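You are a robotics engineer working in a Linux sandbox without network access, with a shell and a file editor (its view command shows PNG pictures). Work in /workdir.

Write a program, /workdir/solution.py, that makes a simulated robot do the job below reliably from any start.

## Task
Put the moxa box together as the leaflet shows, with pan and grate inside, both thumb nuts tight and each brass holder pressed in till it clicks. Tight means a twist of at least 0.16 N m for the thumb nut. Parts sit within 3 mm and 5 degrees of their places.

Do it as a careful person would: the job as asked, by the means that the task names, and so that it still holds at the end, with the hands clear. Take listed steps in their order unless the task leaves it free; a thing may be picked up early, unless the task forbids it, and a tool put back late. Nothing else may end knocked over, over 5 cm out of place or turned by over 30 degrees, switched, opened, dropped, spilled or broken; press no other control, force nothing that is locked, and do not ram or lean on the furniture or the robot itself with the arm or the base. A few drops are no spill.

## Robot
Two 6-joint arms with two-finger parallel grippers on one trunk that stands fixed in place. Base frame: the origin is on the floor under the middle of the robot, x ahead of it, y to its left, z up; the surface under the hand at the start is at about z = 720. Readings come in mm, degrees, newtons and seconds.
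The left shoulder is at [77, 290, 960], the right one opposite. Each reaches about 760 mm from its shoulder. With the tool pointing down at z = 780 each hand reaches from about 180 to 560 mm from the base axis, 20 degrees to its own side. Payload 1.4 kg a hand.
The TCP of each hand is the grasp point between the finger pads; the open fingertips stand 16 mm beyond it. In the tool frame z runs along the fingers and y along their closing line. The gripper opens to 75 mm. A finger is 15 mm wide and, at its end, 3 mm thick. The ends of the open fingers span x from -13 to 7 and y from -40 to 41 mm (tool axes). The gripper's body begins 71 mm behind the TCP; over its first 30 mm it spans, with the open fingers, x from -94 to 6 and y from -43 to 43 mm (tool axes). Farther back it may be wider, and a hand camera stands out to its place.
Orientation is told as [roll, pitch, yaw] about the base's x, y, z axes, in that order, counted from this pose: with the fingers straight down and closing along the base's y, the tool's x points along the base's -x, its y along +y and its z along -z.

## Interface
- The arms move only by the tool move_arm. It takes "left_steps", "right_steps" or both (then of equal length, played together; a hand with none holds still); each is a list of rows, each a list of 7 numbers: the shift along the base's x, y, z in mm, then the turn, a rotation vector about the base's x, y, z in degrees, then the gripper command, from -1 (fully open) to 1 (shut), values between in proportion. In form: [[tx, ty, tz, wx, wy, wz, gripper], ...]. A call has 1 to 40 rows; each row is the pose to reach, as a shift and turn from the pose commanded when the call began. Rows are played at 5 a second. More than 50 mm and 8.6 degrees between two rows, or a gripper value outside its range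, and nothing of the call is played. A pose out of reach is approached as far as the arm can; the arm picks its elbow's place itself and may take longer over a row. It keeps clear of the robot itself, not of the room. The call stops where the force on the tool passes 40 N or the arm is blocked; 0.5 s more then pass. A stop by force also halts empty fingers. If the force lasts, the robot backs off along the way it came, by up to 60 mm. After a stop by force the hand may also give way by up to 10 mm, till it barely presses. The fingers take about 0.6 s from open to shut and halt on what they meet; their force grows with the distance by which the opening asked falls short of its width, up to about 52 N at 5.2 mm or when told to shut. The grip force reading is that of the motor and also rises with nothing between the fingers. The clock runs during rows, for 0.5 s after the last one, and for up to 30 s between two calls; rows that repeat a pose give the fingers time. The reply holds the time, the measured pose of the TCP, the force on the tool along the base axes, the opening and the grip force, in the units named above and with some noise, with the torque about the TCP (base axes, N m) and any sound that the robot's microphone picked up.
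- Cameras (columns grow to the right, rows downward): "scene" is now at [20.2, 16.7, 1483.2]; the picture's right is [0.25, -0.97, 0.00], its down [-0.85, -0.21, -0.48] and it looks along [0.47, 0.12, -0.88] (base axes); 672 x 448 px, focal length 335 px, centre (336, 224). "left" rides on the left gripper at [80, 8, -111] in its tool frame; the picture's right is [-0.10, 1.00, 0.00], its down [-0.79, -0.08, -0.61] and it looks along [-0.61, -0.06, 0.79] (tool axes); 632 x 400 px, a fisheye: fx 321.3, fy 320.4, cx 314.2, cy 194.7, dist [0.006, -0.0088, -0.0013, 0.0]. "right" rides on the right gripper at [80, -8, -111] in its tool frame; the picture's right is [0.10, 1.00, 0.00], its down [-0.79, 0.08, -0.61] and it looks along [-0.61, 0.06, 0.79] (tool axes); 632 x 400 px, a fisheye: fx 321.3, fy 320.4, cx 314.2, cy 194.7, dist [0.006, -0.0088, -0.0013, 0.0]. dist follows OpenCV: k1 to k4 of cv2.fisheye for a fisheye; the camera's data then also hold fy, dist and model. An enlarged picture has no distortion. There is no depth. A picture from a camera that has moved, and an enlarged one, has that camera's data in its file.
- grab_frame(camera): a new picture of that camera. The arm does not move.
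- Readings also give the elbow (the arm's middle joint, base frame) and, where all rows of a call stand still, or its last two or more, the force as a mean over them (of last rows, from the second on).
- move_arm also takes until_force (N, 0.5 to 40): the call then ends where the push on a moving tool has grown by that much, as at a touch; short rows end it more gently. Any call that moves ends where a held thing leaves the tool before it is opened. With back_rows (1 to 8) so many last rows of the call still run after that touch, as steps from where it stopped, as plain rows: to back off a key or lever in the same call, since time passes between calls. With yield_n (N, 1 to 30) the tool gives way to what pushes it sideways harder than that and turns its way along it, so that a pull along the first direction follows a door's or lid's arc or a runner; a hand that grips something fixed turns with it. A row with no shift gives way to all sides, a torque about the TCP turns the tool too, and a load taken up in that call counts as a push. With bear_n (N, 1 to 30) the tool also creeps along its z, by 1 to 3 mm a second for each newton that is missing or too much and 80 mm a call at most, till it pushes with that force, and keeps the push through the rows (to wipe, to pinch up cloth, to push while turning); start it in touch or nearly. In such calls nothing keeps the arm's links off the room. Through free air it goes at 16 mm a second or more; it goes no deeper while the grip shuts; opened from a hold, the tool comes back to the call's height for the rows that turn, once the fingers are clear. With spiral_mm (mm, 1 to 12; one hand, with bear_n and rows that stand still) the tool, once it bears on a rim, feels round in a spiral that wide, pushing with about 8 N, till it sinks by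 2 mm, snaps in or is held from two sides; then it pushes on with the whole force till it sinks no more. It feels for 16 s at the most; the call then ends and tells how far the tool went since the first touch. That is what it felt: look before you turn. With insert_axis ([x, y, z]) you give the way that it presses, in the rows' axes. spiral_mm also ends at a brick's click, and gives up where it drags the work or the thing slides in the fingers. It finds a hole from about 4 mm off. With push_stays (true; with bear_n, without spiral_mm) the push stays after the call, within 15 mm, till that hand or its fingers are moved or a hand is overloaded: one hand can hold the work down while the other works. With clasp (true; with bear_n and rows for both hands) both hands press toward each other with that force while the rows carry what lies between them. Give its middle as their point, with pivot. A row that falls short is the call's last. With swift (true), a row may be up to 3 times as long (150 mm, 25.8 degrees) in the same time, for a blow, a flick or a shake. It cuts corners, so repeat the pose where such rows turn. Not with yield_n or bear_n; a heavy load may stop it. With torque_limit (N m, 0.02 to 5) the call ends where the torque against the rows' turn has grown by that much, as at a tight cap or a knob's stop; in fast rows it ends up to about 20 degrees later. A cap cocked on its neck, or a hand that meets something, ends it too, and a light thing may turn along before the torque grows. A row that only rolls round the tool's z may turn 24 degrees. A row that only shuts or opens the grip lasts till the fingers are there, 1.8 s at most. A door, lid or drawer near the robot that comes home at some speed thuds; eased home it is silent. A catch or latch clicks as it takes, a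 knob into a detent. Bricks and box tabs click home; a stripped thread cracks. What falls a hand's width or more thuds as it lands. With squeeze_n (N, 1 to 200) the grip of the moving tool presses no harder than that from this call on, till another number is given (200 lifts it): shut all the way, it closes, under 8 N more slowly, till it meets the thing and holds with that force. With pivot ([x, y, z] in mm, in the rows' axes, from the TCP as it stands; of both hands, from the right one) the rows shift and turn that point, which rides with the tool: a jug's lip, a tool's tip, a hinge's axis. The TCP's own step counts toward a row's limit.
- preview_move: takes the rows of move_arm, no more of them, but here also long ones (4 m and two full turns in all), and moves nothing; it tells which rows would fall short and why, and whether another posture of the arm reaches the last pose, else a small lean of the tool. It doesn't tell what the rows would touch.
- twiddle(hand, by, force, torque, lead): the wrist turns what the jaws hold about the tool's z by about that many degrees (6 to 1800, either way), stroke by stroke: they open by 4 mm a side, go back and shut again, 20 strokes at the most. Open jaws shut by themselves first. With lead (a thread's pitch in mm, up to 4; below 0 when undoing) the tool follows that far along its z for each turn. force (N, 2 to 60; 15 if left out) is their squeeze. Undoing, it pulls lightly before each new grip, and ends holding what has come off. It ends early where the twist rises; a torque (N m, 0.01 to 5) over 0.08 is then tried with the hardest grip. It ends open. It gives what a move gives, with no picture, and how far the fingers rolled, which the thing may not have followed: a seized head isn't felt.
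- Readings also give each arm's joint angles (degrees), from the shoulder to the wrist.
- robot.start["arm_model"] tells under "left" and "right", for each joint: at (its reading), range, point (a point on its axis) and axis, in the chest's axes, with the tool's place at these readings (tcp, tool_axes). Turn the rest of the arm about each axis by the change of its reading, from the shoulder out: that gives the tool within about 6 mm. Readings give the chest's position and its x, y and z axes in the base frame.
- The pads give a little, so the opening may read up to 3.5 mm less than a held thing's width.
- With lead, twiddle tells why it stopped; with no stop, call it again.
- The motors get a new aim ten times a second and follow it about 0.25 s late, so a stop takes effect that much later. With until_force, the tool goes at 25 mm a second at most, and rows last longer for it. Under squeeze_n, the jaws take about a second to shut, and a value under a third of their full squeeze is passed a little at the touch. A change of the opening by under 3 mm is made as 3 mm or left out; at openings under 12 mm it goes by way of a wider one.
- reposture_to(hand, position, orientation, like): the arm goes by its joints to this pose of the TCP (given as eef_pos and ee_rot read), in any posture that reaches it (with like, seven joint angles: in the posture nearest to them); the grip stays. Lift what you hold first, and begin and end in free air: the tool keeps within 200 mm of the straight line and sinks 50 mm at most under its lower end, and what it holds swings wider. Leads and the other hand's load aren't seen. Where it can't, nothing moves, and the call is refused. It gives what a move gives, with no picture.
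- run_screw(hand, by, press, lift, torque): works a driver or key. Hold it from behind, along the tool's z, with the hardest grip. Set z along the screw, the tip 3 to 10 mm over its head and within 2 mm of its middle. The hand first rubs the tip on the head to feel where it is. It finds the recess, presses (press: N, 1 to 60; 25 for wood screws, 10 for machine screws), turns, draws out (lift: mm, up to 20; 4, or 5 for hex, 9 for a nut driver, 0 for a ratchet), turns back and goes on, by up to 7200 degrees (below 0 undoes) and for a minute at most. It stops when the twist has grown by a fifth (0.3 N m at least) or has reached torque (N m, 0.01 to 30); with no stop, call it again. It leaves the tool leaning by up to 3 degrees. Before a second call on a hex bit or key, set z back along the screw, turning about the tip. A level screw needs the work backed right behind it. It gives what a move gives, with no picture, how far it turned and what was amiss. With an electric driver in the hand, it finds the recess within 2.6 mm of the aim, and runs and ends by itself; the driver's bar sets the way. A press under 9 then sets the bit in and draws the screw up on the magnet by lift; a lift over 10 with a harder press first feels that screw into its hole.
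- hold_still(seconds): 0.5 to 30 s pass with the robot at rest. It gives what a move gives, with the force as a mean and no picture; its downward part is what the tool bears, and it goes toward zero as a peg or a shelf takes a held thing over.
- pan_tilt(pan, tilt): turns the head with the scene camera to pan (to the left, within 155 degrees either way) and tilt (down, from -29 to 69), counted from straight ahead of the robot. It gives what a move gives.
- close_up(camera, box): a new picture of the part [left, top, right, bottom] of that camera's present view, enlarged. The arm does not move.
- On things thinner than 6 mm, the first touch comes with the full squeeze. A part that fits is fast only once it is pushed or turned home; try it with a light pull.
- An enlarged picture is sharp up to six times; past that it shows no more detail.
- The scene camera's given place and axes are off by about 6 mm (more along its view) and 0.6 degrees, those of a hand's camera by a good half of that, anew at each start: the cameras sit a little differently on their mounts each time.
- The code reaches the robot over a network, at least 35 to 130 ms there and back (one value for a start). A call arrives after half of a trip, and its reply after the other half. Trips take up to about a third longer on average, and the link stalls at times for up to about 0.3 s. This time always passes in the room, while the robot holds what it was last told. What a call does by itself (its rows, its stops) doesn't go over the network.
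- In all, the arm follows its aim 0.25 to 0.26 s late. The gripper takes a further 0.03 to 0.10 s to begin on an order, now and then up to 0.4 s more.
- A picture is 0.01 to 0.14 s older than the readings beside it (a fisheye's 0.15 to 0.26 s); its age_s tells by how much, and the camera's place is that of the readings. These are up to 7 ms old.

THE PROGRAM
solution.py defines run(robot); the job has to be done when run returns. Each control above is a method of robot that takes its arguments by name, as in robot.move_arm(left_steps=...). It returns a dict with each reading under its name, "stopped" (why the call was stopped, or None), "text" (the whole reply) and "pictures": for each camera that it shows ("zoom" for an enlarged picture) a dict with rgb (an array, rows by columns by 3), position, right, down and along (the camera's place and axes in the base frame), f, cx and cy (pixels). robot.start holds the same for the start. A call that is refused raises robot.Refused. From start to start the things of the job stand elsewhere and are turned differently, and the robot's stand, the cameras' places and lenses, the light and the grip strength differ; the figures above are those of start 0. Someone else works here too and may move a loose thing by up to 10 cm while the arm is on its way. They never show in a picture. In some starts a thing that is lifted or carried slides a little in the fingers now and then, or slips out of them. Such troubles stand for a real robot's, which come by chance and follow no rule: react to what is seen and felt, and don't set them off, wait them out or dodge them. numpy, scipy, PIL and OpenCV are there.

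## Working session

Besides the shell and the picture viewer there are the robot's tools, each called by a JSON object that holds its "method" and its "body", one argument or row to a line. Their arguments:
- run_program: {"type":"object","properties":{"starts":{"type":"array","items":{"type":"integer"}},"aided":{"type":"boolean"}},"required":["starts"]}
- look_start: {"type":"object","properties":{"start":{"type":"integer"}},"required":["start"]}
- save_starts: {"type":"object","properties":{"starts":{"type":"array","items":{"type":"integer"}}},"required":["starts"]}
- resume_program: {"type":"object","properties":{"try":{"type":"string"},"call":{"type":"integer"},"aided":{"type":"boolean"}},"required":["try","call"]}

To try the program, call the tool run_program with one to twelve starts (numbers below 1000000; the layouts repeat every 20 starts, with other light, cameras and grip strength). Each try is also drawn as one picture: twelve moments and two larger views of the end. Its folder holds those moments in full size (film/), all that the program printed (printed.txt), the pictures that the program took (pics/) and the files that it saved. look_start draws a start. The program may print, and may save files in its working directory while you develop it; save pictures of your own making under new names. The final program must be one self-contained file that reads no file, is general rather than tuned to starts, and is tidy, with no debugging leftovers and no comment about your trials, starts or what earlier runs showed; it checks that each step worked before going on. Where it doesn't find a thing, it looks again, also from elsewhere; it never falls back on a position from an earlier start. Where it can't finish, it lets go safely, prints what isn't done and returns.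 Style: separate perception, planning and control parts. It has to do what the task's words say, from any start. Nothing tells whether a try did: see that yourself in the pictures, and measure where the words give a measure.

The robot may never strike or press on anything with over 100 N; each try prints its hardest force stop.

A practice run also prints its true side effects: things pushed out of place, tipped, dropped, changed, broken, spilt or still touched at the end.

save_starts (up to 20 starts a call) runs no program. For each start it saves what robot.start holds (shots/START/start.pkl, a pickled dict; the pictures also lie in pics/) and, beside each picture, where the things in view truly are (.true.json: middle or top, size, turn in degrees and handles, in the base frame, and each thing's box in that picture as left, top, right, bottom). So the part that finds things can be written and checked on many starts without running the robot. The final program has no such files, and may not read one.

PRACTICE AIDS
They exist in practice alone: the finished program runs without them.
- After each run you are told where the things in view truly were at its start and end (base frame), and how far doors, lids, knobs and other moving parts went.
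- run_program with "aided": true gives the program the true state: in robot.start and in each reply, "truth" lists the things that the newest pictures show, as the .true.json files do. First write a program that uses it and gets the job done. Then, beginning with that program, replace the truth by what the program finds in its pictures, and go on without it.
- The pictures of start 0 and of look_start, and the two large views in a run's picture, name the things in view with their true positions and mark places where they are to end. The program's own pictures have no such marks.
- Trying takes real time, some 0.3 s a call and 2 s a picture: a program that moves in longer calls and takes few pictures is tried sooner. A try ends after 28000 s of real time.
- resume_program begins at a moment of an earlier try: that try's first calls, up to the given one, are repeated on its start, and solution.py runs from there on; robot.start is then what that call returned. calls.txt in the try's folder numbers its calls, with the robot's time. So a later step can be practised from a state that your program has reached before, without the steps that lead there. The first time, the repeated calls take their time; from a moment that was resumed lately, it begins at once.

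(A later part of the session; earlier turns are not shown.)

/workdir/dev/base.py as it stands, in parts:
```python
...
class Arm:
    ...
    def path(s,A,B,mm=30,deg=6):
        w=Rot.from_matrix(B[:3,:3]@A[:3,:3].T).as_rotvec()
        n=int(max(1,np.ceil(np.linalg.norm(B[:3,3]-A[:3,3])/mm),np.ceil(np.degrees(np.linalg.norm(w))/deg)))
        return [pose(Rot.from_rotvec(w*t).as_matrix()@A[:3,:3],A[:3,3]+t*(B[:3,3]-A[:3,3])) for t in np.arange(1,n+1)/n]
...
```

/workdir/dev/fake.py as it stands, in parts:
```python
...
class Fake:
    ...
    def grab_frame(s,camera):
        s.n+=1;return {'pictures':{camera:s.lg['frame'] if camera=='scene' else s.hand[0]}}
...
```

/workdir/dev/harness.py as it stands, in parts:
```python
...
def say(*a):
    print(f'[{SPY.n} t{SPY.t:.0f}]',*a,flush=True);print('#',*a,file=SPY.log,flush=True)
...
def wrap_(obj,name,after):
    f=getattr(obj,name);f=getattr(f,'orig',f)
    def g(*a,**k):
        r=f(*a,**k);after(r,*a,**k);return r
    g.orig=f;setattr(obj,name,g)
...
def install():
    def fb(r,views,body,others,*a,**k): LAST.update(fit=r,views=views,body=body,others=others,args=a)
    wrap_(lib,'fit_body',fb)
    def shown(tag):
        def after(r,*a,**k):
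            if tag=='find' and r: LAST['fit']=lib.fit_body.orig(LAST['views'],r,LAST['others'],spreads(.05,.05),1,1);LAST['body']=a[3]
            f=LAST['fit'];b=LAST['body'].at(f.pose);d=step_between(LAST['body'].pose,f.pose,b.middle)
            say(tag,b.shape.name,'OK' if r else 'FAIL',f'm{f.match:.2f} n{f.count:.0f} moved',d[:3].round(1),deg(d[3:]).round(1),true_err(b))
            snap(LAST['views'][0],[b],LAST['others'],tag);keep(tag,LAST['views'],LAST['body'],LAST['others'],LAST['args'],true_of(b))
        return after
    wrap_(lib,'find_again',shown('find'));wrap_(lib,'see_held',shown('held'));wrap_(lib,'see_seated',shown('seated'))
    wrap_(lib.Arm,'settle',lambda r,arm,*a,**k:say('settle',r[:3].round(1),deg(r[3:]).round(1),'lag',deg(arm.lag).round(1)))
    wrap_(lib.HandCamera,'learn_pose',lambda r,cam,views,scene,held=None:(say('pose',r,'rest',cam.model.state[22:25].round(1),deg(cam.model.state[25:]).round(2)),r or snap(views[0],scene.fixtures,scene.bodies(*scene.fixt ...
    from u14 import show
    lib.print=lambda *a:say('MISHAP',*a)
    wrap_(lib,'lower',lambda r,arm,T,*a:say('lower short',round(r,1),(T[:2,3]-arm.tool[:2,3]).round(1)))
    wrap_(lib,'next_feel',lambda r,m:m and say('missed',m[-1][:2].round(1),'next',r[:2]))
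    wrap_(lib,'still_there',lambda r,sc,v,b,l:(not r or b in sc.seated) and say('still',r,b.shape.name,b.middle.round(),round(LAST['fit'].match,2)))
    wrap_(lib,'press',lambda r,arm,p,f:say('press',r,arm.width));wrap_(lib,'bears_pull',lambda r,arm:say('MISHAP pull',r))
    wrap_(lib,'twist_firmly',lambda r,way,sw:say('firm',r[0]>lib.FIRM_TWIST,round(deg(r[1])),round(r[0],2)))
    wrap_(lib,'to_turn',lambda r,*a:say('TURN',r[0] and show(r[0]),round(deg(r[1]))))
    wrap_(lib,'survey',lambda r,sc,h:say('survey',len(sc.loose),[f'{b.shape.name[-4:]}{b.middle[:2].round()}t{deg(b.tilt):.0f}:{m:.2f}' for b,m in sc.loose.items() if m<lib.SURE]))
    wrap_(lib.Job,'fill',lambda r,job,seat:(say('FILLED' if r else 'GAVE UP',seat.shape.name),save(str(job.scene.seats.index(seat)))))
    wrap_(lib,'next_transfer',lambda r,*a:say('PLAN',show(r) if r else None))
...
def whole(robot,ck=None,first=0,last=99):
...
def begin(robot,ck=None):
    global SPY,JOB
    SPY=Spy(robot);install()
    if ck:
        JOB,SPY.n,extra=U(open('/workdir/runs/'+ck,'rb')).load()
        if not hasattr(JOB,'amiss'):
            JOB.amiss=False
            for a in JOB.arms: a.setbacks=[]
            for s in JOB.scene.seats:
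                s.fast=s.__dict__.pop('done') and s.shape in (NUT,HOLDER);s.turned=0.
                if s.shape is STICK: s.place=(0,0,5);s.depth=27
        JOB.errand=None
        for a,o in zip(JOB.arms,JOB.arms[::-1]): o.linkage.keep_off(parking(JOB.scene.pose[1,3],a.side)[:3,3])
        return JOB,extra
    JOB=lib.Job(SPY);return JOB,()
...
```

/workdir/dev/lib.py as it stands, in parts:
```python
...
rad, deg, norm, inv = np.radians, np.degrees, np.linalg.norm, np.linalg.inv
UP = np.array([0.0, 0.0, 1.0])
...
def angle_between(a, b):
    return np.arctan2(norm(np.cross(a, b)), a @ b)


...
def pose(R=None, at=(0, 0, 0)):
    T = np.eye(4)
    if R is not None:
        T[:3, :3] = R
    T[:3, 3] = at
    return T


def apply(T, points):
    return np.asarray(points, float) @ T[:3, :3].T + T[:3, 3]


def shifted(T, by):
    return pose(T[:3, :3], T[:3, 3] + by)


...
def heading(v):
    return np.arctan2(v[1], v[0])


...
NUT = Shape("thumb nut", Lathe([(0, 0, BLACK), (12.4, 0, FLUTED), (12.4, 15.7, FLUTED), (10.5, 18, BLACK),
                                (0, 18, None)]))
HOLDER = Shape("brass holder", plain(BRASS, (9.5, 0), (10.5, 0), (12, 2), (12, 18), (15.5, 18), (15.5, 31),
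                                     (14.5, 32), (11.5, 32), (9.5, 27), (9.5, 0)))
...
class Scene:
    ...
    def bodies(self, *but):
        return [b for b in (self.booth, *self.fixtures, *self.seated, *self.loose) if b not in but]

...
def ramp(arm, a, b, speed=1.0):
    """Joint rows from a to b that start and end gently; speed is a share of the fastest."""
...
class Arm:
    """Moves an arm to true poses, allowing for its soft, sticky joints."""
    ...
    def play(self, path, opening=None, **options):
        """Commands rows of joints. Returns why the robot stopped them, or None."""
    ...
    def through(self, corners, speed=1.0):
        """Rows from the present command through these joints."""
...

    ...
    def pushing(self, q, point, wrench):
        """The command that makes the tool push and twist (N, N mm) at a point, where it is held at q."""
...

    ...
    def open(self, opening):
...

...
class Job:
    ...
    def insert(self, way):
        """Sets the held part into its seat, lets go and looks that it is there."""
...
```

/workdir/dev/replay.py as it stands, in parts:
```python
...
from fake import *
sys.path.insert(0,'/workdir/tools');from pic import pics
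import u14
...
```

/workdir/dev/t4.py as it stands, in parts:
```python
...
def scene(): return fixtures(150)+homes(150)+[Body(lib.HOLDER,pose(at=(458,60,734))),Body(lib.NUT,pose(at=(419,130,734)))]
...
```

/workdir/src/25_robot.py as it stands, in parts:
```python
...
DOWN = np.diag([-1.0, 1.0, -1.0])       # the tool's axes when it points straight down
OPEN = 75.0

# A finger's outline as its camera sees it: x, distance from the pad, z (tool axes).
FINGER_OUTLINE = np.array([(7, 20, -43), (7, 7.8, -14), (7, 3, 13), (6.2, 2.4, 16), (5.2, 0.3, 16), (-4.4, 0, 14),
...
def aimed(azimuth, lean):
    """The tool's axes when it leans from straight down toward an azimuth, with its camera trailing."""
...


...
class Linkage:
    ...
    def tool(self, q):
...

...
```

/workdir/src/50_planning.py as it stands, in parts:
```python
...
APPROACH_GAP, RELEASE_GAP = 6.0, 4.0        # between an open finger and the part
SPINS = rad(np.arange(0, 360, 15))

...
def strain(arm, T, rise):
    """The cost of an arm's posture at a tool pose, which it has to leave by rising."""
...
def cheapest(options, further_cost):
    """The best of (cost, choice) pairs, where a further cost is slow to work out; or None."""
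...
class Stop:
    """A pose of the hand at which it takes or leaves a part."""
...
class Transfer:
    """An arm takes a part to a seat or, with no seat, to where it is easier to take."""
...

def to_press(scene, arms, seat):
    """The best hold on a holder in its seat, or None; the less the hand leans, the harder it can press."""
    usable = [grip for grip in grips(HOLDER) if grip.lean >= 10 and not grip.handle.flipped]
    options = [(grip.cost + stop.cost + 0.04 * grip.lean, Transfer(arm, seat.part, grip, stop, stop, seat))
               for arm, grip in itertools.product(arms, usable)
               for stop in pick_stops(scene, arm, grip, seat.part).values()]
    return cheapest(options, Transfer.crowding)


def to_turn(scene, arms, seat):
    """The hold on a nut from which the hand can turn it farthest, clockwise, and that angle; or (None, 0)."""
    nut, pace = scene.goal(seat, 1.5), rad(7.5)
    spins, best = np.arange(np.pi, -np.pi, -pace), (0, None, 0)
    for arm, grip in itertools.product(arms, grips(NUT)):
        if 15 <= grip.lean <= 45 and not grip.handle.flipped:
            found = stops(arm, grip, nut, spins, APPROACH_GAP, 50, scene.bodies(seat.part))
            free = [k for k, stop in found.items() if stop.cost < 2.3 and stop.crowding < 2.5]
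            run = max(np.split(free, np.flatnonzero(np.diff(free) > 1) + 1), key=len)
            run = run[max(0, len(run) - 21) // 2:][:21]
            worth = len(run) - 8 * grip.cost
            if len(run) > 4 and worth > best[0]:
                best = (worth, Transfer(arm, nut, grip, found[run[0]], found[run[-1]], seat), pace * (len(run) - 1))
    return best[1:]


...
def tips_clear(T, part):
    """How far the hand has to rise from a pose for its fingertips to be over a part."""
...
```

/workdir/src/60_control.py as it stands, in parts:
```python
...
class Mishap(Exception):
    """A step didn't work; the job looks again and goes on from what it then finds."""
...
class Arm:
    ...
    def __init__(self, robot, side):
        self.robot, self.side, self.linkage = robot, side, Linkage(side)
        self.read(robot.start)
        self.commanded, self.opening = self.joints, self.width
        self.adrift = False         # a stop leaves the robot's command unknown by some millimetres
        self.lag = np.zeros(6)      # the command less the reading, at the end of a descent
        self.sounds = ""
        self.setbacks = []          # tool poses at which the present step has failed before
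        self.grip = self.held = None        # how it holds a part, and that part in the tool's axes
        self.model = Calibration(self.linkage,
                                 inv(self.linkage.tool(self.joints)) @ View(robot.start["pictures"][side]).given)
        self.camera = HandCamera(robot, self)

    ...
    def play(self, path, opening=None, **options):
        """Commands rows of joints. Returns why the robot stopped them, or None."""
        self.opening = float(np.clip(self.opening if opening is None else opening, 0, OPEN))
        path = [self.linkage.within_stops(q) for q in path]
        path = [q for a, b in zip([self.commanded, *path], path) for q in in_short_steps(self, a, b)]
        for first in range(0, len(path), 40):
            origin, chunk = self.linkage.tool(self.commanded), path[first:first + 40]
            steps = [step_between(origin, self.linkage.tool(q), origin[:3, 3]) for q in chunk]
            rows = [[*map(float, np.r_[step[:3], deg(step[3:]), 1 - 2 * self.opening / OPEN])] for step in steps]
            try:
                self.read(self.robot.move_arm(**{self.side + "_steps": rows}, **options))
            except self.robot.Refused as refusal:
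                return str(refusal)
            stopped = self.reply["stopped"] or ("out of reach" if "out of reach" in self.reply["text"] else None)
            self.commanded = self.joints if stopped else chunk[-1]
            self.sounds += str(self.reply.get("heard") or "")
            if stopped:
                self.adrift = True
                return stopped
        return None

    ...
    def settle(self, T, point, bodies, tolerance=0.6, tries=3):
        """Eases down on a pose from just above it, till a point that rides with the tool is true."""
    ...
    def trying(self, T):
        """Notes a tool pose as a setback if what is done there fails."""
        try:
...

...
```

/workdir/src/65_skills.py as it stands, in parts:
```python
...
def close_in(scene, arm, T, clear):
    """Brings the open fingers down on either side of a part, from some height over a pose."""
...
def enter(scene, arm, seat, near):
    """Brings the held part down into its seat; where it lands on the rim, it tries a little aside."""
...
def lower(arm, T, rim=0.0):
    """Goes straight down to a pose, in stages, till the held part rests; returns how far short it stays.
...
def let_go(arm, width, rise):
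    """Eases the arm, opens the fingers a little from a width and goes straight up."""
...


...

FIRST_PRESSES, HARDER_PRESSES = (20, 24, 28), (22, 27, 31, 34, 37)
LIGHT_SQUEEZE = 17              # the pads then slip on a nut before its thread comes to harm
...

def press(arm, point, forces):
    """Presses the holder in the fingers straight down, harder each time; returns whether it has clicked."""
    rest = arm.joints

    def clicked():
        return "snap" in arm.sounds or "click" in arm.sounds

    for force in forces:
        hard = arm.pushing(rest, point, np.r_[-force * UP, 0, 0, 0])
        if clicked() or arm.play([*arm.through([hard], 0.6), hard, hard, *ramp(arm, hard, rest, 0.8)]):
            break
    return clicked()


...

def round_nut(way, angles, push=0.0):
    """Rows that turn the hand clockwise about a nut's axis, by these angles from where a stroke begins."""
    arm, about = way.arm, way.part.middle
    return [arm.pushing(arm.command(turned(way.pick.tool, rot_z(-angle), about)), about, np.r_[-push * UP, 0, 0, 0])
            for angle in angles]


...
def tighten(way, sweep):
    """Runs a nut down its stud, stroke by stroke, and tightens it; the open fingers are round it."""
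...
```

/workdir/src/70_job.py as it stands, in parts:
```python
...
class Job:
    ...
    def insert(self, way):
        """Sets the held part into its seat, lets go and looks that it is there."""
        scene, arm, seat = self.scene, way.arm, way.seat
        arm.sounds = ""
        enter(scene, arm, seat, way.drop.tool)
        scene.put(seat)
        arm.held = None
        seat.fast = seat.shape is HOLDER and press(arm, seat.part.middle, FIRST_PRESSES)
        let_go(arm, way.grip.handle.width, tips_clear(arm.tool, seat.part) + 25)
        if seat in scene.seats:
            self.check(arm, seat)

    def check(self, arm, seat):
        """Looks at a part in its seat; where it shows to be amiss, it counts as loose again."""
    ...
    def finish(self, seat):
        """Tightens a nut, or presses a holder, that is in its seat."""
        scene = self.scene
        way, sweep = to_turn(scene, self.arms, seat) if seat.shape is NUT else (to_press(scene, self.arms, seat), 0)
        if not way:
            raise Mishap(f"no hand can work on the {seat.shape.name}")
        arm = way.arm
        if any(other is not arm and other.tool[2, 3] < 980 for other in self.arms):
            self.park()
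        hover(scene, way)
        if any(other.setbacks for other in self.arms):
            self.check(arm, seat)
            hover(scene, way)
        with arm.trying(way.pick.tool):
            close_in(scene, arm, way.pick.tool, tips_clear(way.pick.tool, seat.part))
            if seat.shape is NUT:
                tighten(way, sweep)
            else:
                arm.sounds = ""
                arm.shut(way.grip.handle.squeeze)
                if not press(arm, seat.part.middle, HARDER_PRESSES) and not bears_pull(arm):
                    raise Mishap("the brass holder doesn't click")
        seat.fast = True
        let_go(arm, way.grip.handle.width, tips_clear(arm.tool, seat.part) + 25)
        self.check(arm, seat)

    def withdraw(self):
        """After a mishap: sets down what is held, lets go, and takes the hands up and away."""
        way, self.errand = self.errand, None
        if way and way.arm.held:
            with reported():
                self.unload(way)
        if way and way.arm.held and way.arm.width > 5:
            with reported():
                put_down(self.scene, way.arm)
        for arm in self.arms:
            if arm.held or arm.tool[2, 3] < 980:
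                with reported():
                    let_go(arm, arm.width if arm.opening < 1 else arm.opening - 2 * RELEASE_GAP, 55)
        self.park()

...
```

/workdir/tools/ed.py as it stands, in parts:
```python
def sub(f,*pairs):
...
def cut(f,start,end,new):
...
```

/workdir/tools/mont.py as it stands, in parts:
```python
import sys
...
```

```bash
cd /workdir && ls runs/032_start204/pics/*zoom.png | tail -12; python3 tools/mont.py v/a.png 4 0.5 $(ls runs/032_start204/pics/*zoom.png | tail -9); cat runs/032_start204/calls.log | grep left\  | cut -c1-200
```

```text
runs/032_start204/pics/574_zoom.png
runs/032_start204/pics/576_zoom.png
runs/032_start204/pics/579_zoom.png
runs/032_start204/pics/582_zoom.png
runs/032_start204/pics/585_zoom.png
runs/032_start204/pics/588_zoom.png
runs/032_start204/pics/591_zoom.png
runs/032_start204/pics/594_zoom.png
runs/032_start204/pics/597_zoom.png
runs/032_start204/pics/600_zoom.png
5 t1006.9 left 6 {} [529.3, 97.2, 817.9] [-0.7, -17.1, -16.4] F [0.6, 0.5, 8.8] M [-0.03, -0.06, 0.03] w 27.8 53.3 
8 t1008.6 left 5 {} [528.9, 97.5, 816.8] [-0.6, -16.9, -16.5] F [0.0, -0.4, 18.0] M [0.0, -0.17, -0.01] w 27.8 53.2 
11 t1010.3 left 5 {} [526.8, 98.2, 814.1] [-0.5, -16.1, -16.4] F [-1.3, 0.4, 23.8] M [-0.04, -0.12, 0.03] w 27.8 53.5  heard: snap
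14 t1011.8 left 4 {} [524.3, 99.8, 808.3] [-0.3, -15.2, -16.4] F [-1.2, 1.0, 28.1] M [-0.13, -0.25, 0.02] w 27.8 52.9 
17 t1013.3 left 4 {} [523.6, 101.0, 807.5] [-0.3, -14.9, -16.4] F [-2.5, 1.0, 30.7] M [-0.13, -0.29, 0.03] w 27.8 52.7 
20 t1014.8 left 4 {} [523.2, 101.3, 807.0] [-0.3, -14.8, -16.4] F [-0.2, -0.7, 34.8] M [0.03, 0.02, 0.04] w 27.8 53.2 
23 t1016.3 left 4 {} [522.8, 101.6, 806.7] [-0.3, -14.7, -16.4] F [-0.1, -0.9, 37.1] M [0.06, -0.08, 0.07] w 27.8 52.8 
26 t1018.3 left 6 {} [530.4, 96.8, 819.8] [-0.9, -17.4, -16.4] F [-3.0, 0.1, -1.1] M [-0.01, -0.04, -0.03] w 27.8 52.8  heard: pop
```

View /workdir/v/a.png

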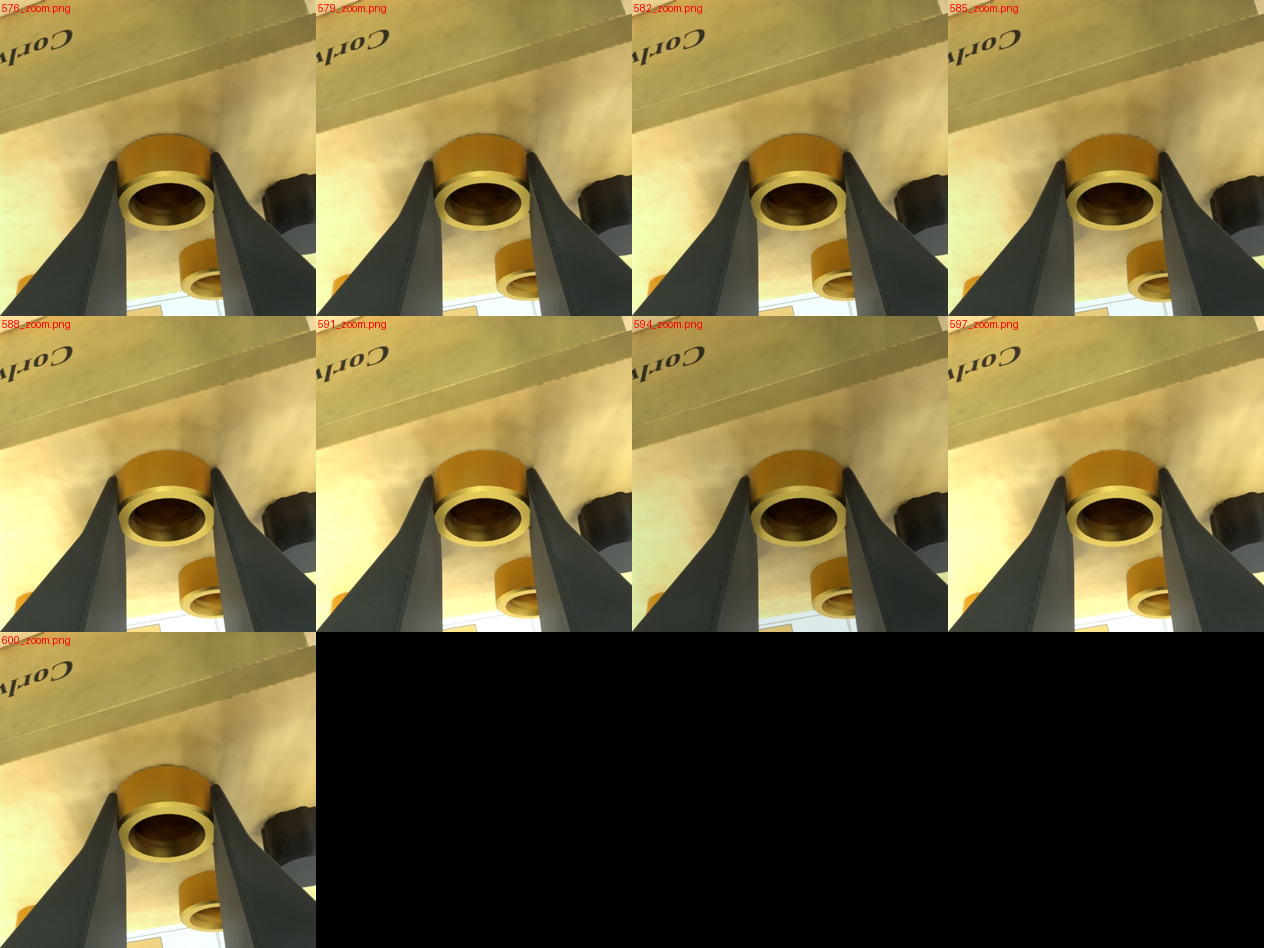

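```bash
cd /workdir && grep -h "heard" runs/0[23]*/calls.log | grep -o "heard: [a-z, ]*" | sed 's/ stops so far//' | sort | uniq -c; cat > solution.py <<'EOF'
import sys; sys.path.insert(0,'/workdir/dev'); import harness as H
from util import *
def run(robot):
    R=H.SPY=H.Spy(robot)
    st=dict(robot.start); st['pictures']={'left':R.grab_frame(camera='left')['pictures']['left']}
    R.start=st; arm=Arm(R,'left');arm.opening=0.
    def tr(tag): 
        r=arm.reply
        print(tag,r['left_eef_pos'][2],r['left_contact_force'],r.get('heard') or '',file=open('log.txt','a'))
    rest=arm.joints; pt=apply(arm.tool,(0,0,9))-UP*9
    P=lambda f:arm.pushing(rest,pt,np.r_[-f*UP,0,0,0])
    def go(f,speed,tag=''):
        arm.play([*arm.through([P(f)],speed),P(f),P(f)],0.0);tr(f'{tag}{f}@{speed}')
    go(22,.6)
    for f in (16,12,8,5,2,0,-2,-4,-6,-8,-10,-12): 
        go(f,.3)
        if 'pop' in str(arm.reply.get('heard')): break
    go(0,.3)
    for top,low,sp in ((22,0,.8),(22,0,.8),(22,0,.3),(22,8,.8),(31,0,.8),(31,8,.8),(31,0,.3)):
        go(top,.6,'--');go(low,sp)
        if low: go(0,.3)
    for top in (22,27):
        arm.play([*arm.through([P(top)],.6),P(top),P(top),*ramp(arm,P(top),P(8),.8)]);tr(f'one call {top}->8');go(0,.3);go(-10,.3);go(0,.3)
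    arm.open(40)
EOF
```

```text
      1 heard: pop
    119 heard: snap
     32 heard: thud
      1 heard: thud stopped in row 
```

{"method": "resume_program", "body": {
  "try": "031_start204",
  "call": 515,
  "aided": true
}}

```text
start 204: the program ran to its end; ended at 1070 s after 30 calls; force stops 0; side effects: moxa lid is still touched; picture: runs/034_start204/film.png
truly, at the start (base frame, mm): ash pan middle [388.0, 240.0, 743.0], turned -90.0 degrees; ember grate middle [393.0, 400.0, 743.0], turned -90.0 degrees; moxa box lid middle [543.0, 300.0, 752.0], turned -90.0 degrees; moxa stick middle [478.0, -155.0, 779.0], turned -90.0 degrees; moxa stick middle [478.0, -218.0, 779.0], turned -90.0 degrees; moxa stick middle [478.0, -281.0, 779.0], turned -90.0 degrees; moxa stick middle [478.0, -344.0, 779.0], turned -90.0 degrees; thumb nut middle [432.0, 63.0, 743.0], turned 109.0 degrees; thumb nut middle [362.0, 12.0, 743.0], turned -115.0 degrees; brass holder middle [378.0, -279.0, 750.0], turned 115.0 degrees; brass holder middle [261.0, -279.0, 736.0], turned 50.0 degrees; brass holder middle [534.0, -243.0, 750.0], turned 175.0 degrees; brass holder middle [348.0, -375.0, 750.0], turned 64.0 degrees; moxa box work board middle [488.0, 50.0, 736.0], turned -90.0 degrees; moxa box middle [568.0, 50.0, 775.0], turned -90.0 degrees
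truly, at the end (base frame, mm): moxa box lid middle [568.0, 49.0, 816.0], turned -91.0 degrees; moxa stick middle [478.0, -155.0, 779.0], turned -90.0 degrees; moxa stick middle [478.0, -218.0, 779.0], turned -90.0 degrees; moxa stick middle [478.0, -281.0, 779.0], turned -90.0 degrees; moxa stick middle [478.0, -344.0, 779.0], turned -90.0 degrees; thumb nut middle [569.0, 127.0, 821.0], turned 95.0 degrees; thumb nut middle [567.0, -31.0, 813.0], turned -152.0 degrees; brass holder middle [600.0, 9.0, 805.0], turned 141.0 degrees; brass holder middle [536.0, 89.0, 810.0], turned -128.0 degrees; brass holder middle [534.0, -243.0, 750.0], turned 175.0 degrees; brass holder middle [601.0, 89.0, 809.0], turned -176.0 degrees; moxa box middle [568.0, 50.0, 779.0], turned -91.0 degrees; moxa box work board middle [488.0, 50.0, 736.0], turned -90.0 degrees; moxa box leaflet middle [896.0, 50.0, 853.0], turned -89.0 degrees
```

```bash
cd /workdir && cat runs/034_start204/log.txt
```

```text
22@0.6 814.5 [0.7, 0.6, 20.6] snap
16@0.3 816.4 [0.8, -1.1, 17.6] 
12@0.3 817.7 [-0.9, 0.6, 13.0] pop
0@0.3 820.2 [0.2, -0.7, 0.5] 
--22@0.6 813.8 [0.2, -0.1, 24.1] snap
0@0.8 820.0 [0.8, -0.1, 1.8] pop
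--22@0.6 814.2 [-0.7, 0.7, 23.4] snap
0@0.8 819.9 [-0.3, 0.2, 0.0] pop
--22@0.6 813.8 [-1.0, 0.2, 24.1] snap
0@0.3 820.0 [0.2, 0.3, 1.6] pop
--22@0.6 814.7 [-1.5, 0.3, 22.5] 
8@0.8 818.0 [0.3, 0.4, 8.8] 
0@0.3 819.3 [-0.6, 0.5, -0.2] snap
--31@0.6 807.5 [-0.4, -0.6, 31.8] 
0@0.8 820.6 [-0.2, 0.0, 0.1] pop
--31@0.6 807.8 [-0.6, -0.6, 30.4] 
8@0.8 817.9 [0.2, 0.1, 9.8] 
0@0.3 819.5 [0.2, -0.5, -0.3] snap
--31@0.6 807.6 [1.6, -0.6, 31.1] 
0@0.3 819.3 [2.0, 0.1, 2.1] 
one call 22->8 817.9 [-0.4, 0.3, 9.7] pop
0@0.3 820.1 [1.1, 0.4, 0.9] 
-10@0.3 837.1 [1.1, -0.2, -5.3] 
0@0.3 827.0 [-0.5, -0.1, 2.6] 
one call 27->8 824.6 [-1.1, -0.3, 11.2] 
0@0.3 826.8 [-0.7, -0.3, 2.3] 
-10@0.3 836.2 [0.0, 0.1, -4.6] 
0@0.3 826.6 [-1.3, 0.1, 2.9] 
```

```bash
cd /workdir
ls runs/027_start24/*.pkl runs/027_start29/*.pkl runs/027_start37/*.pkl; sed -n 1,30p dev/u14.py
```

```text
runs/027_start24/ck_125_2.pkl
runs/027_start24/ck_238_3.pkl
runs/027_start24/ck_335_4.pkl
runs/027_start24/ck_368_5.pkl
runs/027_start24/ck_427_6.pkl
runs/027_start24/ck_44_b.pkl
runs/027_start24/ck_494_7.pkl
runs/027_start24/ck_555_8.pkl
runs/027_start24/ck_583_9.pkl
runs/027_start24/ck_610_10.pkl
runs/027_start24/ck_638_11.pkl
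runs/027_start24/ck_666_12.pkl
runs/027_start24/ck_71_0.pkl
runs/027_start24/ck_99_1.pkl
runs/027_start29/ck_112_2.pkl
runs/027_start29/ck_206_3.pkl
runs/027_start29/ck_296_4.pkl
runs/027_start29/ck_323_5.pkl
runs/027_start29/ck_352_6.pkl
runs/027_start29/ck_395_7.pkl
runs/027_start29/ck_40_b.pkl
runs/027_start29/ck_456_8.pkl
runs/027_start29/ck_482_9.pkl
runs/027_start29/ck_507_10.pkl
runs/027_start29/ck_531_11.pkl
runs/027_start29/ck_560_12.pkl
runs/027_start29/ck_65_0.pkl
runs/027_start29/ck_88_1.pkl
runs/027_start37/ck_111_1.pkl
runs/027_start37/ck_135_2.pkl
runs/027_start37/ck_279_3.pkl
runs/027_start37/ck_398_4.pkl
runs/027_start37/ck_435_5.pkl
runs/027_start37/ck_44_b.pkl
runs/027_start37/ck_465_6.pkl
runs/027_start37/ck_495_7.pkl
runs/027_start37/ck_566_8.pkl
runs/027_start37/ck_594_9.pkl
runs/027_start37/ck_624_10.pkl
runs/027_start37/ck_652_11.pkl
runs/027_start37/ck_680_12.pkl
runs/027_start37/ck_83_0.pkl
from fake import *
class PArm:
    def __init__(s,side): s.side=side;s.linkage=Linkage(side);s.model=Calibration(s.linkage,np.eye(4));s.held=None;s.setbacks=[]
ARMS=[PArm('left'),PArm('right')]
def KEEP(y0):
    for a,o in zip(ARMS,ARMS[::-1]): o.linkage.keep_off(parking(y0,a.side)[:3,3])
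SH={'pan':PAN,'grate':GRATE,'lid':LID,'nut':NUT,'holder':HOLDER,'stick':STICK}
def truth_scene(n,rng):
    th={}
    for c in ('scene','left','right'):
        for t in json.load(open(f'shots/{n}/pics/000_{c}.true.json'))['things']: th[(t['name'],*t['centre'])]=t
    th=list(th.values());y0=[t for t in th if 'board' in t['name']][0]['centre'][1];sc=Scene(pose(at=(488,y0,720)))
    KEEP(y0)
    for t in th:
        s=SH.get(t['name'].split()[-1])
        if not s: continue
        R=rot_z(rad(t['yaw']+90)) if s in PLATES else rot_z(np.pi if s is NUT else rng.uniform(0,6.28))@rot_y(rad(t['tilt']))
        b=Body(s,pose(R,np.array(t['centre'])-R@s.middle));sc.loose[b if s is STICK else rested(sc,b)]=1.
    return sc
def show(w):
    f=lambda T:f"az{deg(heading(-T[:3,0]+T[:3,2]*T[2,0]*0)):.0f} ln{deg(angle_between(T[:3,2],-UP))*np.sign(-T[2,0]):.0f}"
    return f"{w.arm.side[0]} {w.part.shape.name[-6:]} {w.part.middle[:2].round()} t{deg(w.part.tilt):.0f} g{w.grip.cost:.1f} pick {f(w.pick.tool)} c{w.pick.cost:.1f}+{w.pick.crowding:.1f} -> {'seat' if w.seat else 'board'} {f(w.drop.tool)} c{w.drop.cost:.1f}+{w.drop.crowding:.1f} bend{deg(w.arm.model.rough_joints(w.drop.tool)[2]-Linkage.KINK):.0f}"
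if __name__=='__main__':
  arms=ARMS
  for n in sys.argv[1:]:
    sc=truth_scene(n,np.random.default_rng(int(n)));print('start',n,sc.pose[1,3],len(sc.loose))
    for seat in sc.seats:
        for k in range(5):
            t=time.time();w=next_transfer(sc,arms,seat)
            if not w: print('  NONE',seat.shape.name);break
```

```bash
cd /workdir && cat > /tmp/e3.py <<'EOF'
import sys; sys.path.insert(0,'/workdir/tools')
from ed import *
cut('src/50_planning.py','def to_press(','def to_turn(','''def to_press(scene, arms, seat):
    """The best way to set both fingertips on a holder's rim, or None; a hand that leans less presses harder."""
    rim, options = apply(seat.part.pose, UP * HOLDER.height), []
    for arm, lean, azimuth in itertools.product(arms, range(10, 51, 5), SPINS):
        R = aimed(azimuth, rad(lean))
        T = pose(R, rim - R @ FINGERTIP)
        stop = Stop(T, strain(arm, T, 50) + 0.04 * lean, RIM_OPENING, scene.bodies(seat.part))
        options.append((stop.cost, Transfer(arm, seat.part, None, stop, stop, seat)))
    return cheapest(options, Transfer.crowding)


''')
sub('src/50_planning.py','''SPINS = rad(''','''RIM_OPENING = 23.4                          # at which both fingertips bear on the flat of a holder's rim
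SPINS = rad(''')
sub('src/25_robot.py','''OPEN = 75.0
''','''OPEN = 75.0
FINGERTIP = np.array([5.5, 0, 16])      # between the fingers' lowest edges, while the hand leans forward
''')
cut('src/65_skills.py','def press(arm, point, forces):','def round_nut(','''def press(scene, way):
    """Presses a holder home with the fingertips on its rim, harder each time till it clicks.

    The holder isn't gripped for this, since a grip could lever it out of its catch again.
    """
    arm, T = way.arm, way.pick.tool
    rim = apply(T, FINGERTIP)
    arm.settle(shifted(T, UP * 5), rim + UP * 5, scene.bodies())
    if abs(lower(arm, T)) > 3:
        raise Mishap("the fingertips miss the brass holder's rim")
    rest = arm.joints
    for force in PRESSES:
        hard = arm.pushing(rest, rim, np.r_[-force * UP, 0, 0, 0])
        if arm.clicked or arm.play([*arm.through([hard], 0.6), hard, hard, hard, *ramp(arm, hard, rest, 0.8)]):
            break
    if not arm.clicked:
        raise Mishap("the brass holder doesn't click")


''')
sub('src/65_skills.py','FIRST_PRESSES, HARDER_PRESSES = (20, 24, 28), (22, 27, 31, 34, 37)','PRESSES = (18, 22, 26, 30, 34, 37)')
sub('src/60_control.py','''        self.sounds = ""
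''','''        self.clicked = False        # whether the last catch that was heard took, rather than let go
''','''            self.sounds += str(self.reply.get("heard") or "")
''','''            heard = str(self.reply.get("heard"))
            self.clicked = "snap" in heard or "click" in heard or self.clicked and "pop" not in heard
''')
sub('src/70_job.py','''        arm.sounds = ""
        enter(''','''        enter(''','''        seat.fast = seat.shape is HOLDER and press(arm, seat.part.middle, FIRST_PRESSES)
''','')
cut('src/70_job.py','''        with arm.trying(way.pick.tool):
            close_in''','    def withdraw','''        with arm.trying(way.pick.tool):
            if seat.shape is NUT:
                close_in(scene, arm, way.pick.tool, tips_clear(way.pick.tool, seat.part))
                tighten(way, sweep)
            else:
                arm.clicked = False
                press(scene, way)
        seat.fast = True
        let_go(arm, way.pick.width - 2 * RELEASE_GAP if seat.shape is HOLDER else way.grip.handle.width, tips_clear(arm.tool, seat.part) + 25)
        self.check(arm, seat)

''')
sub('dev/harness.py',"lambda r,arm,p,f:say('press',r,arm.width));wrap_(lib,'bears_pull',lambda r,arm:say('MISHAP pull',r))","lambda r,sc,w:say('press',True,w.arm.width));wrap_(lib,'to_press',lambda r,*a:say('PRESS',r and (r.arm.side,round(deg(heading(-r.pick.tool[:3,0]))),round(deg(angle_between(r.pick.tool[:3,2],-UP))),round(r.toil,1))))",
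"        JOB.errand=None\n","        JOB.errand=None\n        for a in JOB.arms: a.clicked=False\n")
EOF
python3 /tmp/e3.py && python3 tools/build.py && cat > solution.py <<'EOF'
import sys; sys.path.insert(0,'/workdir/dev'); import harness as H
def run(robot): H.whole(robot,'027_start24/ck_335_4.pkl',5,9)
EOF
```

```text
(no output)
```

{"method": "resume_program", "body": {
  "try": "027_start24",
  "call": 335,
  "aided": true
}}

```text
start 24: the program ran to its end; ended at 1342 s after 328 calls; force stops 0; side effects: none; picture: runs/035_start24/film.png
truly, at the start (base frame, mm): ash pan middle [388.0, 240.0, 743.0], turned -90.0 degrees; ember grate middle [393.0, 400.0, 743.0], turned -90.0 degrees; moxa box lid middle [543.0, 300.0, 752.0], turned -90.0 degrees; moxa stick middle [478.0, -155.0, 779.0], turned -90.0 degrees; moxa stick middle [478.0, -218.0, 779.0], turned -90.0 degrees; moxa stick middle [478.0, -281.0, 779.0], turned -90.0 degrees; moxa stick middle [478.0, -344.0, 779.0], turned -90.0 degrees; thumb nut middle [432.0, 63.0, 743.0], turned 109.0 degrees; thumb nut middle [362.0, 12.0, 743.0], turned -115.0 degrees; brass holder middle [378.0, -279.0, 750.0], turned 115.0 degrees; brass holder middle [261.0, -279.0, 736.0], turned 50.0 degrees; brass holder middle [534.0, -243.0, 750.0], turned 175.0 degrees; brass holder middle [348.0, -375.0, 750.0], turned 64.0 degrees; moxa box work board middle [488.0, 50.0, 736.0], turned -90.0 degrees; moxa box middle [568.0, 50.0, 775.0], turned -90.0 degrees
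truly, at the end (base frame, mm): moxa box lid middle [567.0, 51.0, 812.0], turned -90.0 degrees; moxa stick middle [478.0, -155.0, 779.0], turned -90.0 degrees; moxa stick middle [478.0, -218.0, 779.0], turned -90.0 degrees; moxa stick middle [478.0, -281.0, 779.0], turned -90.0 degrees; moxa stick middle [478.0, -344.0, 779.0], turned -90.0 degrees; thumb nut middle [568.0, 130.0, 813.0], turned 102.0 degrees; thumb nut middle [568.0, -28.0, 813.0], turned -142.0 degrees; brass holder middle [599.0, 11.0, 802.0], turned 147.0 degrees; brass holder middle [534.0, 91.0, 802.0], turned -119.0 degrees; brass holder middle [533.0, 11.0, 802.0], turned -151.0 degrees; brass holder middle [600.0, 91.0, 802.0], turned 35.0 degrees
.4/-152.0
[639 t1290] held brass holder OK m0.80 n126 moved [ 0.1  0.3 -0.1] [-0.   0.2 -0. ] err[0.2 0.7 1.8] tilt 0.2/1 yaw -57.4/-152.0
[639 t1290] missed [ 2.9 -0.5] next [-2.   1.5]
[641 t1297] settle [-0.2 -2.  -1.6] [-0.1 -0.2 -0. ] lag [ 0.1  0.5  0.4 -0.  -0.2 -0.2]
[644 t1302] lower short 1.3 [-1.8 -1.3]
[648 t1307] pose True rest [-0.1  0.7  0.8] [-0.14  0.17  0.02]
[649 t1307] seated brass holder OK m0.79 n103 moved [-0.7  1.8  1.6] [-0.   0.3 -0. ] err[0.3 0.9 1.6] tilt 0.3/0 yaw -90.0/-152.0
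[649 t1307] PRESS ('left', -30, 30, np.float64(1.2))
[652 t1317] pose True rest [ 0.5 -0.6 -0. ] [-0.05  0.01 -0.22]
[655 t1327] settle [-1.   1.3 -1.3] [-0.   0.4  0.1] lag [-0.   0.4 -0.3  0.5 -0.3 -0.2]
[656 t1328] lower short 0.4 [-2.1 -0.3]
[657 t1332] press True 23.8
[661 t1336] pose True rest [ 0.2 -1.1 -0.3] [-0.01 -0.01 -0.27]
[662 t1336] seated brass holder OK m0.79 n119 moved [-0.3  0.5  0.3] [ 0.2 -0.2 -0. ] err[ 1.7 -0.4  0.3] tilt 0.2/0 yaw -90.0/-151.0
[663 t1342] FILLED brass holder
[663 t1342] CHECKPOINT 8
[663 t1342] RESULT [1, 1, 1, 1, 1, 1, 1, 1, 1, 0, 0, 0, 0]
```

```bash
cd /workdir && cat > dev/presslog.sh <<'EOF'
#!/bin/bash
for d in /workdir/runs/$1*; do echo "== $d"; awk '/^# PRESS/{p=1} p&&!/grab_frame|close_up|^# pose/{print} /^# (FILLED|GAVE)/{p=0}' $d/calls.log | sed 's/stops so far.*//' | cut -c1-${W:-190}; done
EOF
chmod +x dev/presslog.sh; dev/presslog.sh 035
```

```text
== /workdir/runs/035_start24
# PRESS ('left', -30, 40, np.float64(1.6))
371 t824.1 left 7 {} [595.6, 18.3, 866.0] [-0.4, -38.7, -31.7] F [-1.2, 0.1, -0.2] M [0.02, -0.02, 0.01] w 23.8 0.0 
373 t827.5 left 13 {} [596.3, 17.5, 835.8] [-0.1, -38.2, -32.0] F [-1.7, 0.6, 0.0] M [0.0, -0.01, 0.0] w 23.8 0.1 
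# settle [ 0.4 -0.1  0.2] [-0.1  0.1  0.1] lag [ 0.1  0.3  0.1 -0.2 -0.2 -0.1]
374 t829.1 left 5 {} [599.9, 16.3, 831.8] [-0.5, -39.3, -31.7] F [0.6, -0.4, 1.4] M [-0.02, 0.0, 0.03] w 23.8 0.0 
# lower short 0.9 [-3.1  1.1]
375 t833.2 left 17 {} [599.4, 16.4, 833.3] [-0.6, -39.6, -31.5] F [2.6, -2.7, 0.6] M [0.03, 0.05, 0.04] w 23.8 0.0  heard: snap
# press True 23.8
376 t834.2 left 2 {} [598.7, 15.4, 832.5] [-0.6, -39.6, -31.6] F [0.2, -1.2, -0.4] M [0.02, 0.01, 0.01] w 23.8 0.0 
377 t835.4 left 3 {} [598.6, 15.4, 832.3] [-0.7, -39.6, -31.6] F [0.2, -0.8, -0.1] M [0.01, 0.0, 0.02] w 23.8 0.1 
378 t837.6 left 8 {} [598.2, 16.5, 852.4] [-0.7, -39.2, -31.5] F [0.6, -0.4, -0.7] M [0.01, -0.01, 0.02] w 23.8 0.2 
# seated brass holder OK m0.80 n106 moved [-0.3  0.   0.6] [ 0.  -0.1 -0. ] err[ 1.6 -0.9  0.6] tilt 0.1/0 yaw -90.0/147.0
381 t842.7 left 20 {} [237.0, 377.9, 1030.0] [-1.1, -8.2, 18.6] F [0.2, -0.3, 0.0] M [-0.01, 0.02, 0.0] w 23.8 0.0 
# FILLED brass holder
# PRESS ('left', -15, 35, np.float64(1.4))
441 t934.4 right 26 {} [236.1, -438.3, 1031.2] [0.8, -9.7, -11.3] F [0.1, 0.3, 0.2] M [-0.01, -0.02, -0.01] w 38.6 0.0 
442 t938.9 left 19 {} [599.0, 95.5, 864.5] [-0.3, -33.5, -16.6] F [-2.6, 1.2, 0.5] M [-0.02, -0.01, -0.05] w 23.8 0.2 
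# seated brass holder OK m0.77 n109 moved [ 0.  -0.   0.7] [0.1 0.2 0. ] err[ 2.  -1.   0.7] tilt 0.3/0 yaw -90.0/54.0
446 t941.2 left 6 {} [597.1, 95.5, 860.5] [0.0, -33.3, -17.2] F [0.3, -0.6, -0.7] M [0.01, -0.01, -0.02] w 23.8 0.0 
448 t944.6 left 13 {} [597.6, 95.1, 838.1] [0.0, -33.9, -17.1] F [0.0, -1.0, 0.1] M [0.02, 0.02, 0.02] w 23.8 0.0 
449 t947.8 left 13 {} [596.2, 94.3, 836.7] [0.3, -33.0, -17.5] F [-0.7, 0.7, -0.2] M [0.02, 0.01, 0.02] w 23.8 0.0 
# settle [-0.3 -0.3 -0.2] [-0.3 -0.1  0.1] lag [ 0.   0.6 -0.4  0.6 -0.2 -0.1]
450 t949.6 left 6 {} [599.8, 92.9, 831.9] [0.2, -34.1, -17.4] F [-0.6, 0.5, 2.2] M [0.03, 0.02, -0.01] w 23.8 0.1 
# lower short 0.6 [-3.9  1.1]
451 t953.6 left 16 {} [602.3, 91.9, 833.0] [0.4, -34.7, -17.7] F [3.9, -1.6, 0.0] M [0.05, 0.02, 0.02] w 23.8 0.1 
452 t957.8 left 18 {} [602.7, 92.6, 832.5] [0.4, -35.0, -17.6] F [-0.4, -0.4, 0.1] M [-0.03, -0.02, -0.04] w 23.8 0.0 
453 t962.2 left 19 {} [604.0, 91.5, 832.5] [0.8, -35.1, -17.8] F [4.1, -1.4, 0.7] M [-0.04, -0.01, 0.03] w 23.8 0.2 
454 t967.2 left 22 {} [605.4, 92.4, 832.6] [0.5, -35.1, -17.5] F [2.4, -1.1, 1.0] M [0.03, 0.04, -0.01] w 23.8 0.0 
455 t972.6 left 24 {} [604.1, 93.3, 832.8] [0.4, -35.4, -17.6] F [0.1, -0.6, 0.1] M [0.0, -0.04, 0.02] w 23.8 0.0 
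456 t978.4 left 26 {} [603.4, 91.5, 831.7] [0.8, -34.8, -17.7] F [-3.2, 2.1, -0.1] M [0.04, -0.03, -0.01] w 23.8 0.1 
# MISHAP the brass holder doesn't click
457 t979.4 left 2 {} [605.4, 90.9, 833.9] [0.9, -35.2, -17.8] F [1.9, -0.7, 0.6] M [0.01, 0.02, 0.02] w 23.8 0.0 
458 t980.6 left 3 {} [605.2, 91.3, 832.4] [0.8, -35.2, -17.7] F [0.8, 0.6, 1.4] M [0.02, 0.0, 0.03] w 23.8 0.0 
459 t983.4 left 11 {} [606.2, 91.5, 881.2] [1.0, -35.0, -17.8] F [0.8, -0.7, -0.6] M [-0.01, 0.02, 0.04] w 23.8 0.0 
460 t987.9 left 19 {} [237.1, 376.8, 1029.2] [-1.0, -8.6, 18.2] F [-0.3, 0.3, 0.4] M [0.0, 0.02, -0.01] w 23.8 0.0 
# PRESS ('left', -45, 35, np.float64(1.7))
461 t992.2 left 18 {} [600.1, 97.0, 864.4] [-0.8, -34.3, -46.5] F [-1.6, 0.8, -0.1] M [0.03, 0.04, 0.01] w 23.8 0.1 
# seated brass holder OK m0.79 n107 moved [-0.2  0.2  1. ] [ 0.  -0.1 -0. ] err[ 1.8 -0.7  1. ] tilt 0.1/0 yaw -90.0/35.0
465 t994.5 left 6 {} [600.4, 97.8, 862.1] [-0.9, -34.2, -46.4] F [0.8, -0.2, 0.6] M [0.01, -0.01, -0.01] w 23.8 0.1 
467 t997.9 left 13 {} [599.1, 96.7, 835.9] [-1.1, -34.2, -46.4] F [-0.1, 0.2, 0.1] M [0.01, -0.02, -0.02] w 23.8 0.1 
468 t1001.1 left 13 {} [599.1, 97.1, 836.6] [-1.3, -34.2, -46.3] F [-1.2, -0.3, 0.4] M [0.02, 0.0, 0.01] w 23.8 0.0 
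469 t1004.3 left 13 {} [597.2, 97.8, 833.8] [-1.2, -34.0, -46.0] F [-0.5, 0.2, 0.0] M [0.02, 0.01, -0.01] w 23.8 0.0 
# settle [ 0.7 -1.2  3.3] [ 0.   0.  -0.3] lag [-0.   0.3 -1.   1.1 -0.1 -0. ]
470 t1005.7 left 4 {} [600.0, 96.5, 833.7] [-0.8, -34.6, -46.3] F [0.2, -0.3, 0.7] M [0.02, 0.0, 0.01] w 23.8 0.2 
# lower short 1.7 [-2.1  0.1]
471 t1009.3 left 15 {} [599.9, 96.0, 833.9] [-0.9, -35.2, -46.4] F [-1.4, 0.2, 0.6] M [-0.01, -0.02, -0.03] w 23.8 0.2 
472 t1013.3 left 17 {} [601.0, 96.3, 832.7] [-1.3, -35.1, -46.0] F [1.7, 0.4, 0.0] M [-0.04, 0.02, -0.01] w 23.8 0.1  heard: snap
# press True 23.8
473 t1014.3 left 2 {} [603.3, 96.0, 833.7] [-1.2, -35.7, -46.1] F [-0.7, 1.2, 0.3] M [-0.04, 0.01, -0.05] w 23.8 0.0 
474 t1015.5 left 3 {} [603.3, 96.0, 833.7] [-1.2, -35.7, -46.1] F [0.4, 0.0, 0.7] M [-0.06, 0.02, 0.0] w 23.8 0.0 
475 t1017.9 left 9 {} [603.8, 95.9, 854.9] [-1.2, -35.6, -46.1] F [0.7, -0.3, -0.2] M [0.04, -0.04, 0.02] w 23.8 0.1 
# seated brass holder OK m0.83 n120 moved [0.2 0.5 0.9] [-0.  -0.1 -0. ] err[ 1.2 -0.5  0.9] tilt 0.1/0 yaw -90.0/35.0
478 t1022.7 left 19 {} [238.4, 378.0, 1027.4] [-1.1, -8.4, 18.4] F [0.2, -0.3, 0.0] M [0.0, -0.05, -0.01] w 23.8 0.1 
# FILLED brass holder
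# PRESS ('left', -30, 20, np.float64(0.8))
543 t1135.9 left 13 {} [537.2, 95.0, 869.4] [-0.8, -18.9, -31.6] F [-0.4, 0.5, -0.2] M [-0.01, 0.02, 0.03] w 23.8 0.0 
545 t1139.2 left 13 {} [536.8, 95.3, 838.0] [-1.1, -18.8, -31.4] F [-0.3, 0.2, 0.5] M [0.05, -0.02, 0.02] w 23.8 0.0 
546 t1142.5 left 13 {} [534.2, 95.1, 839.6] [-0.7, -18.7, -31.8] F [0.4, -0.4, 1.1] M [0.04, -0.02, -0.01] w 23.8 0.0 
547 t1145.7 left 13 {} [534.4, 94.4, 836.1] [-1.1, -18.3, -31.5] F [0.0, -0.2, 0.1] M [0.02, 0.01, 0.01] w 23.8 0.1 
# settle [ 0.1 -0.2  2.7] [-0.  -0.1 -0. ] lag [-0.   0.6 -0.9  0.9 -0.3 -0.2]
548 t1147.0 left 4 {} [536.3, 94.4, 834.1] [-1.0, -18.8, -31.5] F [0.2, 0.9, 2.5] M [0.0, 0.0, -0.01] w 23.8 0.4 
# lower short 0.3 [-1.8 -0.2]
549 t1150.0 left 12 {} [537.0, 95.5, 833.9] [-1.1, -18.6, -31.5] F [0.1, -0.7, 0.8] M [0.02, 0.02, 0.02] w 23.8 0.0  heard: snap
# press True 23.8
550 t1151.0 left 2 {} [537.3, 95.9, 833.7] [-1.1, -18.6, -31.4] F [-1.1, -0.2, 0.5] M [0.02, 0.02, 0.01] w 23.8 0.1 
551 t1152.2 left 3 {} [537.3, 95.9, 833.8] [-1.1, -18.6, -31.4] F [-0.6, 0.1, 0.1] M [-0.01, 0.01, 0.02] w 23.8 0.3 
552 t1154.6 left 9 {} [538.0, 96.2, 857.1] [-1.1, -18.6, -31.4] F [2.6, -1.8, -0.3] M [-0.01, -0.01, 0.03] w 23.8 0.1 
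# seated brass holder OK m0.81 n122 moved [-0.2  1.1  1. ] [ 0.1  0.2 -0. ] err[1.7 0.2 1. ] tilt 0.2/0 yaw -90.0/-120.0
555 t1159.3 left 18 {} [237.9, 380.4, 1029.8] [-1.2, -8.5, 18.7] F [-0.2, 0.1, 0.1] M [0.01, -0.04, -0.01] w 23.8 0.0 
# FILLED brass holder
# PRESS ('left', -30, 30, np.float64(1.2))
650 t1312.2 right 23 {} [233.0, -441.8, 1030.8] [1.1, -10.0, -11.2] F [0.0, 1.6, 0.4] M [-0.03, 0.01, -0.04] w 38.6 0.0 
651 t1316.9 left 20 {} [534.7, 16.6, 864.8] [-0.5, -28.2, -31.7] F [-0.2, 0.5, 0.4] M [0.02, 0.0, 0.03] w 23.8 0.0 
653 t1320.3 left 13 {} [535.7, 18.0, 837.8] [-0.5, -28.5, -31.5] F [0.6, 0.6, -0.4] M [0.0, -0.01, 0.01] w 23.8 0.1 
654 t1323.5 left 13 {} [532.2, 18.3, 835.8] [-0.6, -27.8, -31.5] F [-0.6, -0.7, 0.7] M [0.05, 0.03, 0.01] w 23.8 0.0 
655 t1326.7 left 13 {} [534.1, 15.3, 839.2] [-0.3, -28.4, -31.8] F [-0.2, 0.4, 0.8] M [0.01, -0.02, 0.01] w 23.8 0.0 
# settle [-1.   1.3 -1.3] [-0.   0.4  0.1] lag [-0.   0.4 -0.3  0.5 -0.3 -0.2]
656 t1328.5 left 6 {} [535.3, 16.8, 833.3] [-0.5, -28.6, -31.6] F [-0.1, -0.1, 1.3] M [0.03, 0.01, 0.0] w 23.8 0.2 
# lower short 0.4 [-2.1 -0.3]
657 t1331.9 left 14 {} [535.3, 17.0, 832.2] [-0.5, -28.8, -31.6] F [-2.5, 1.9, -0.5] M [-0.07, -0.05, -0.01] w 23.8 0.9  heard: snap
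# press True 23.8
658 t1332.9 left 2 {} [536.7, 15.7, 833.2] [-0.2, -29.4, -31.9] F [3.0, -1.3, 1.1] M [0.01, 0.07, -0.01] w 23.8 0.0 
659 t1334.1 left 3 {} [536.9, 16.4, 832.5] [-0.3, -29.4, -31.7] F [0.4, -0.5, 1.2] M [-0.04, 0.04, -0.02] w 23.8 0.0 
660 t1336.5 left 9 {} [537.1, 17.9, 856.7] [-0.4, -29.3, -31.6] F [0.4, 0.6, -1.3] M [0.01, -0.04, 0.0] w 23.8 0.1 
# seated brass holder OK m0.79 n119 moved [-0.3  0.5  0.3] [ 0.2 -0.2 -0. ] err[ 1.7 -0.4  0.3] tilt 0.2/0 yaw -90.0/-151.0
663 t1341.6 left 20 {} [238.9, 380.1, 1026.7] [-0.8, -8.2, 18.7] F [0.4, -0.6, -0.7] M [0.05, -0.01, -0.02] w 23.8 0.0 
# FILLED brass holder
```

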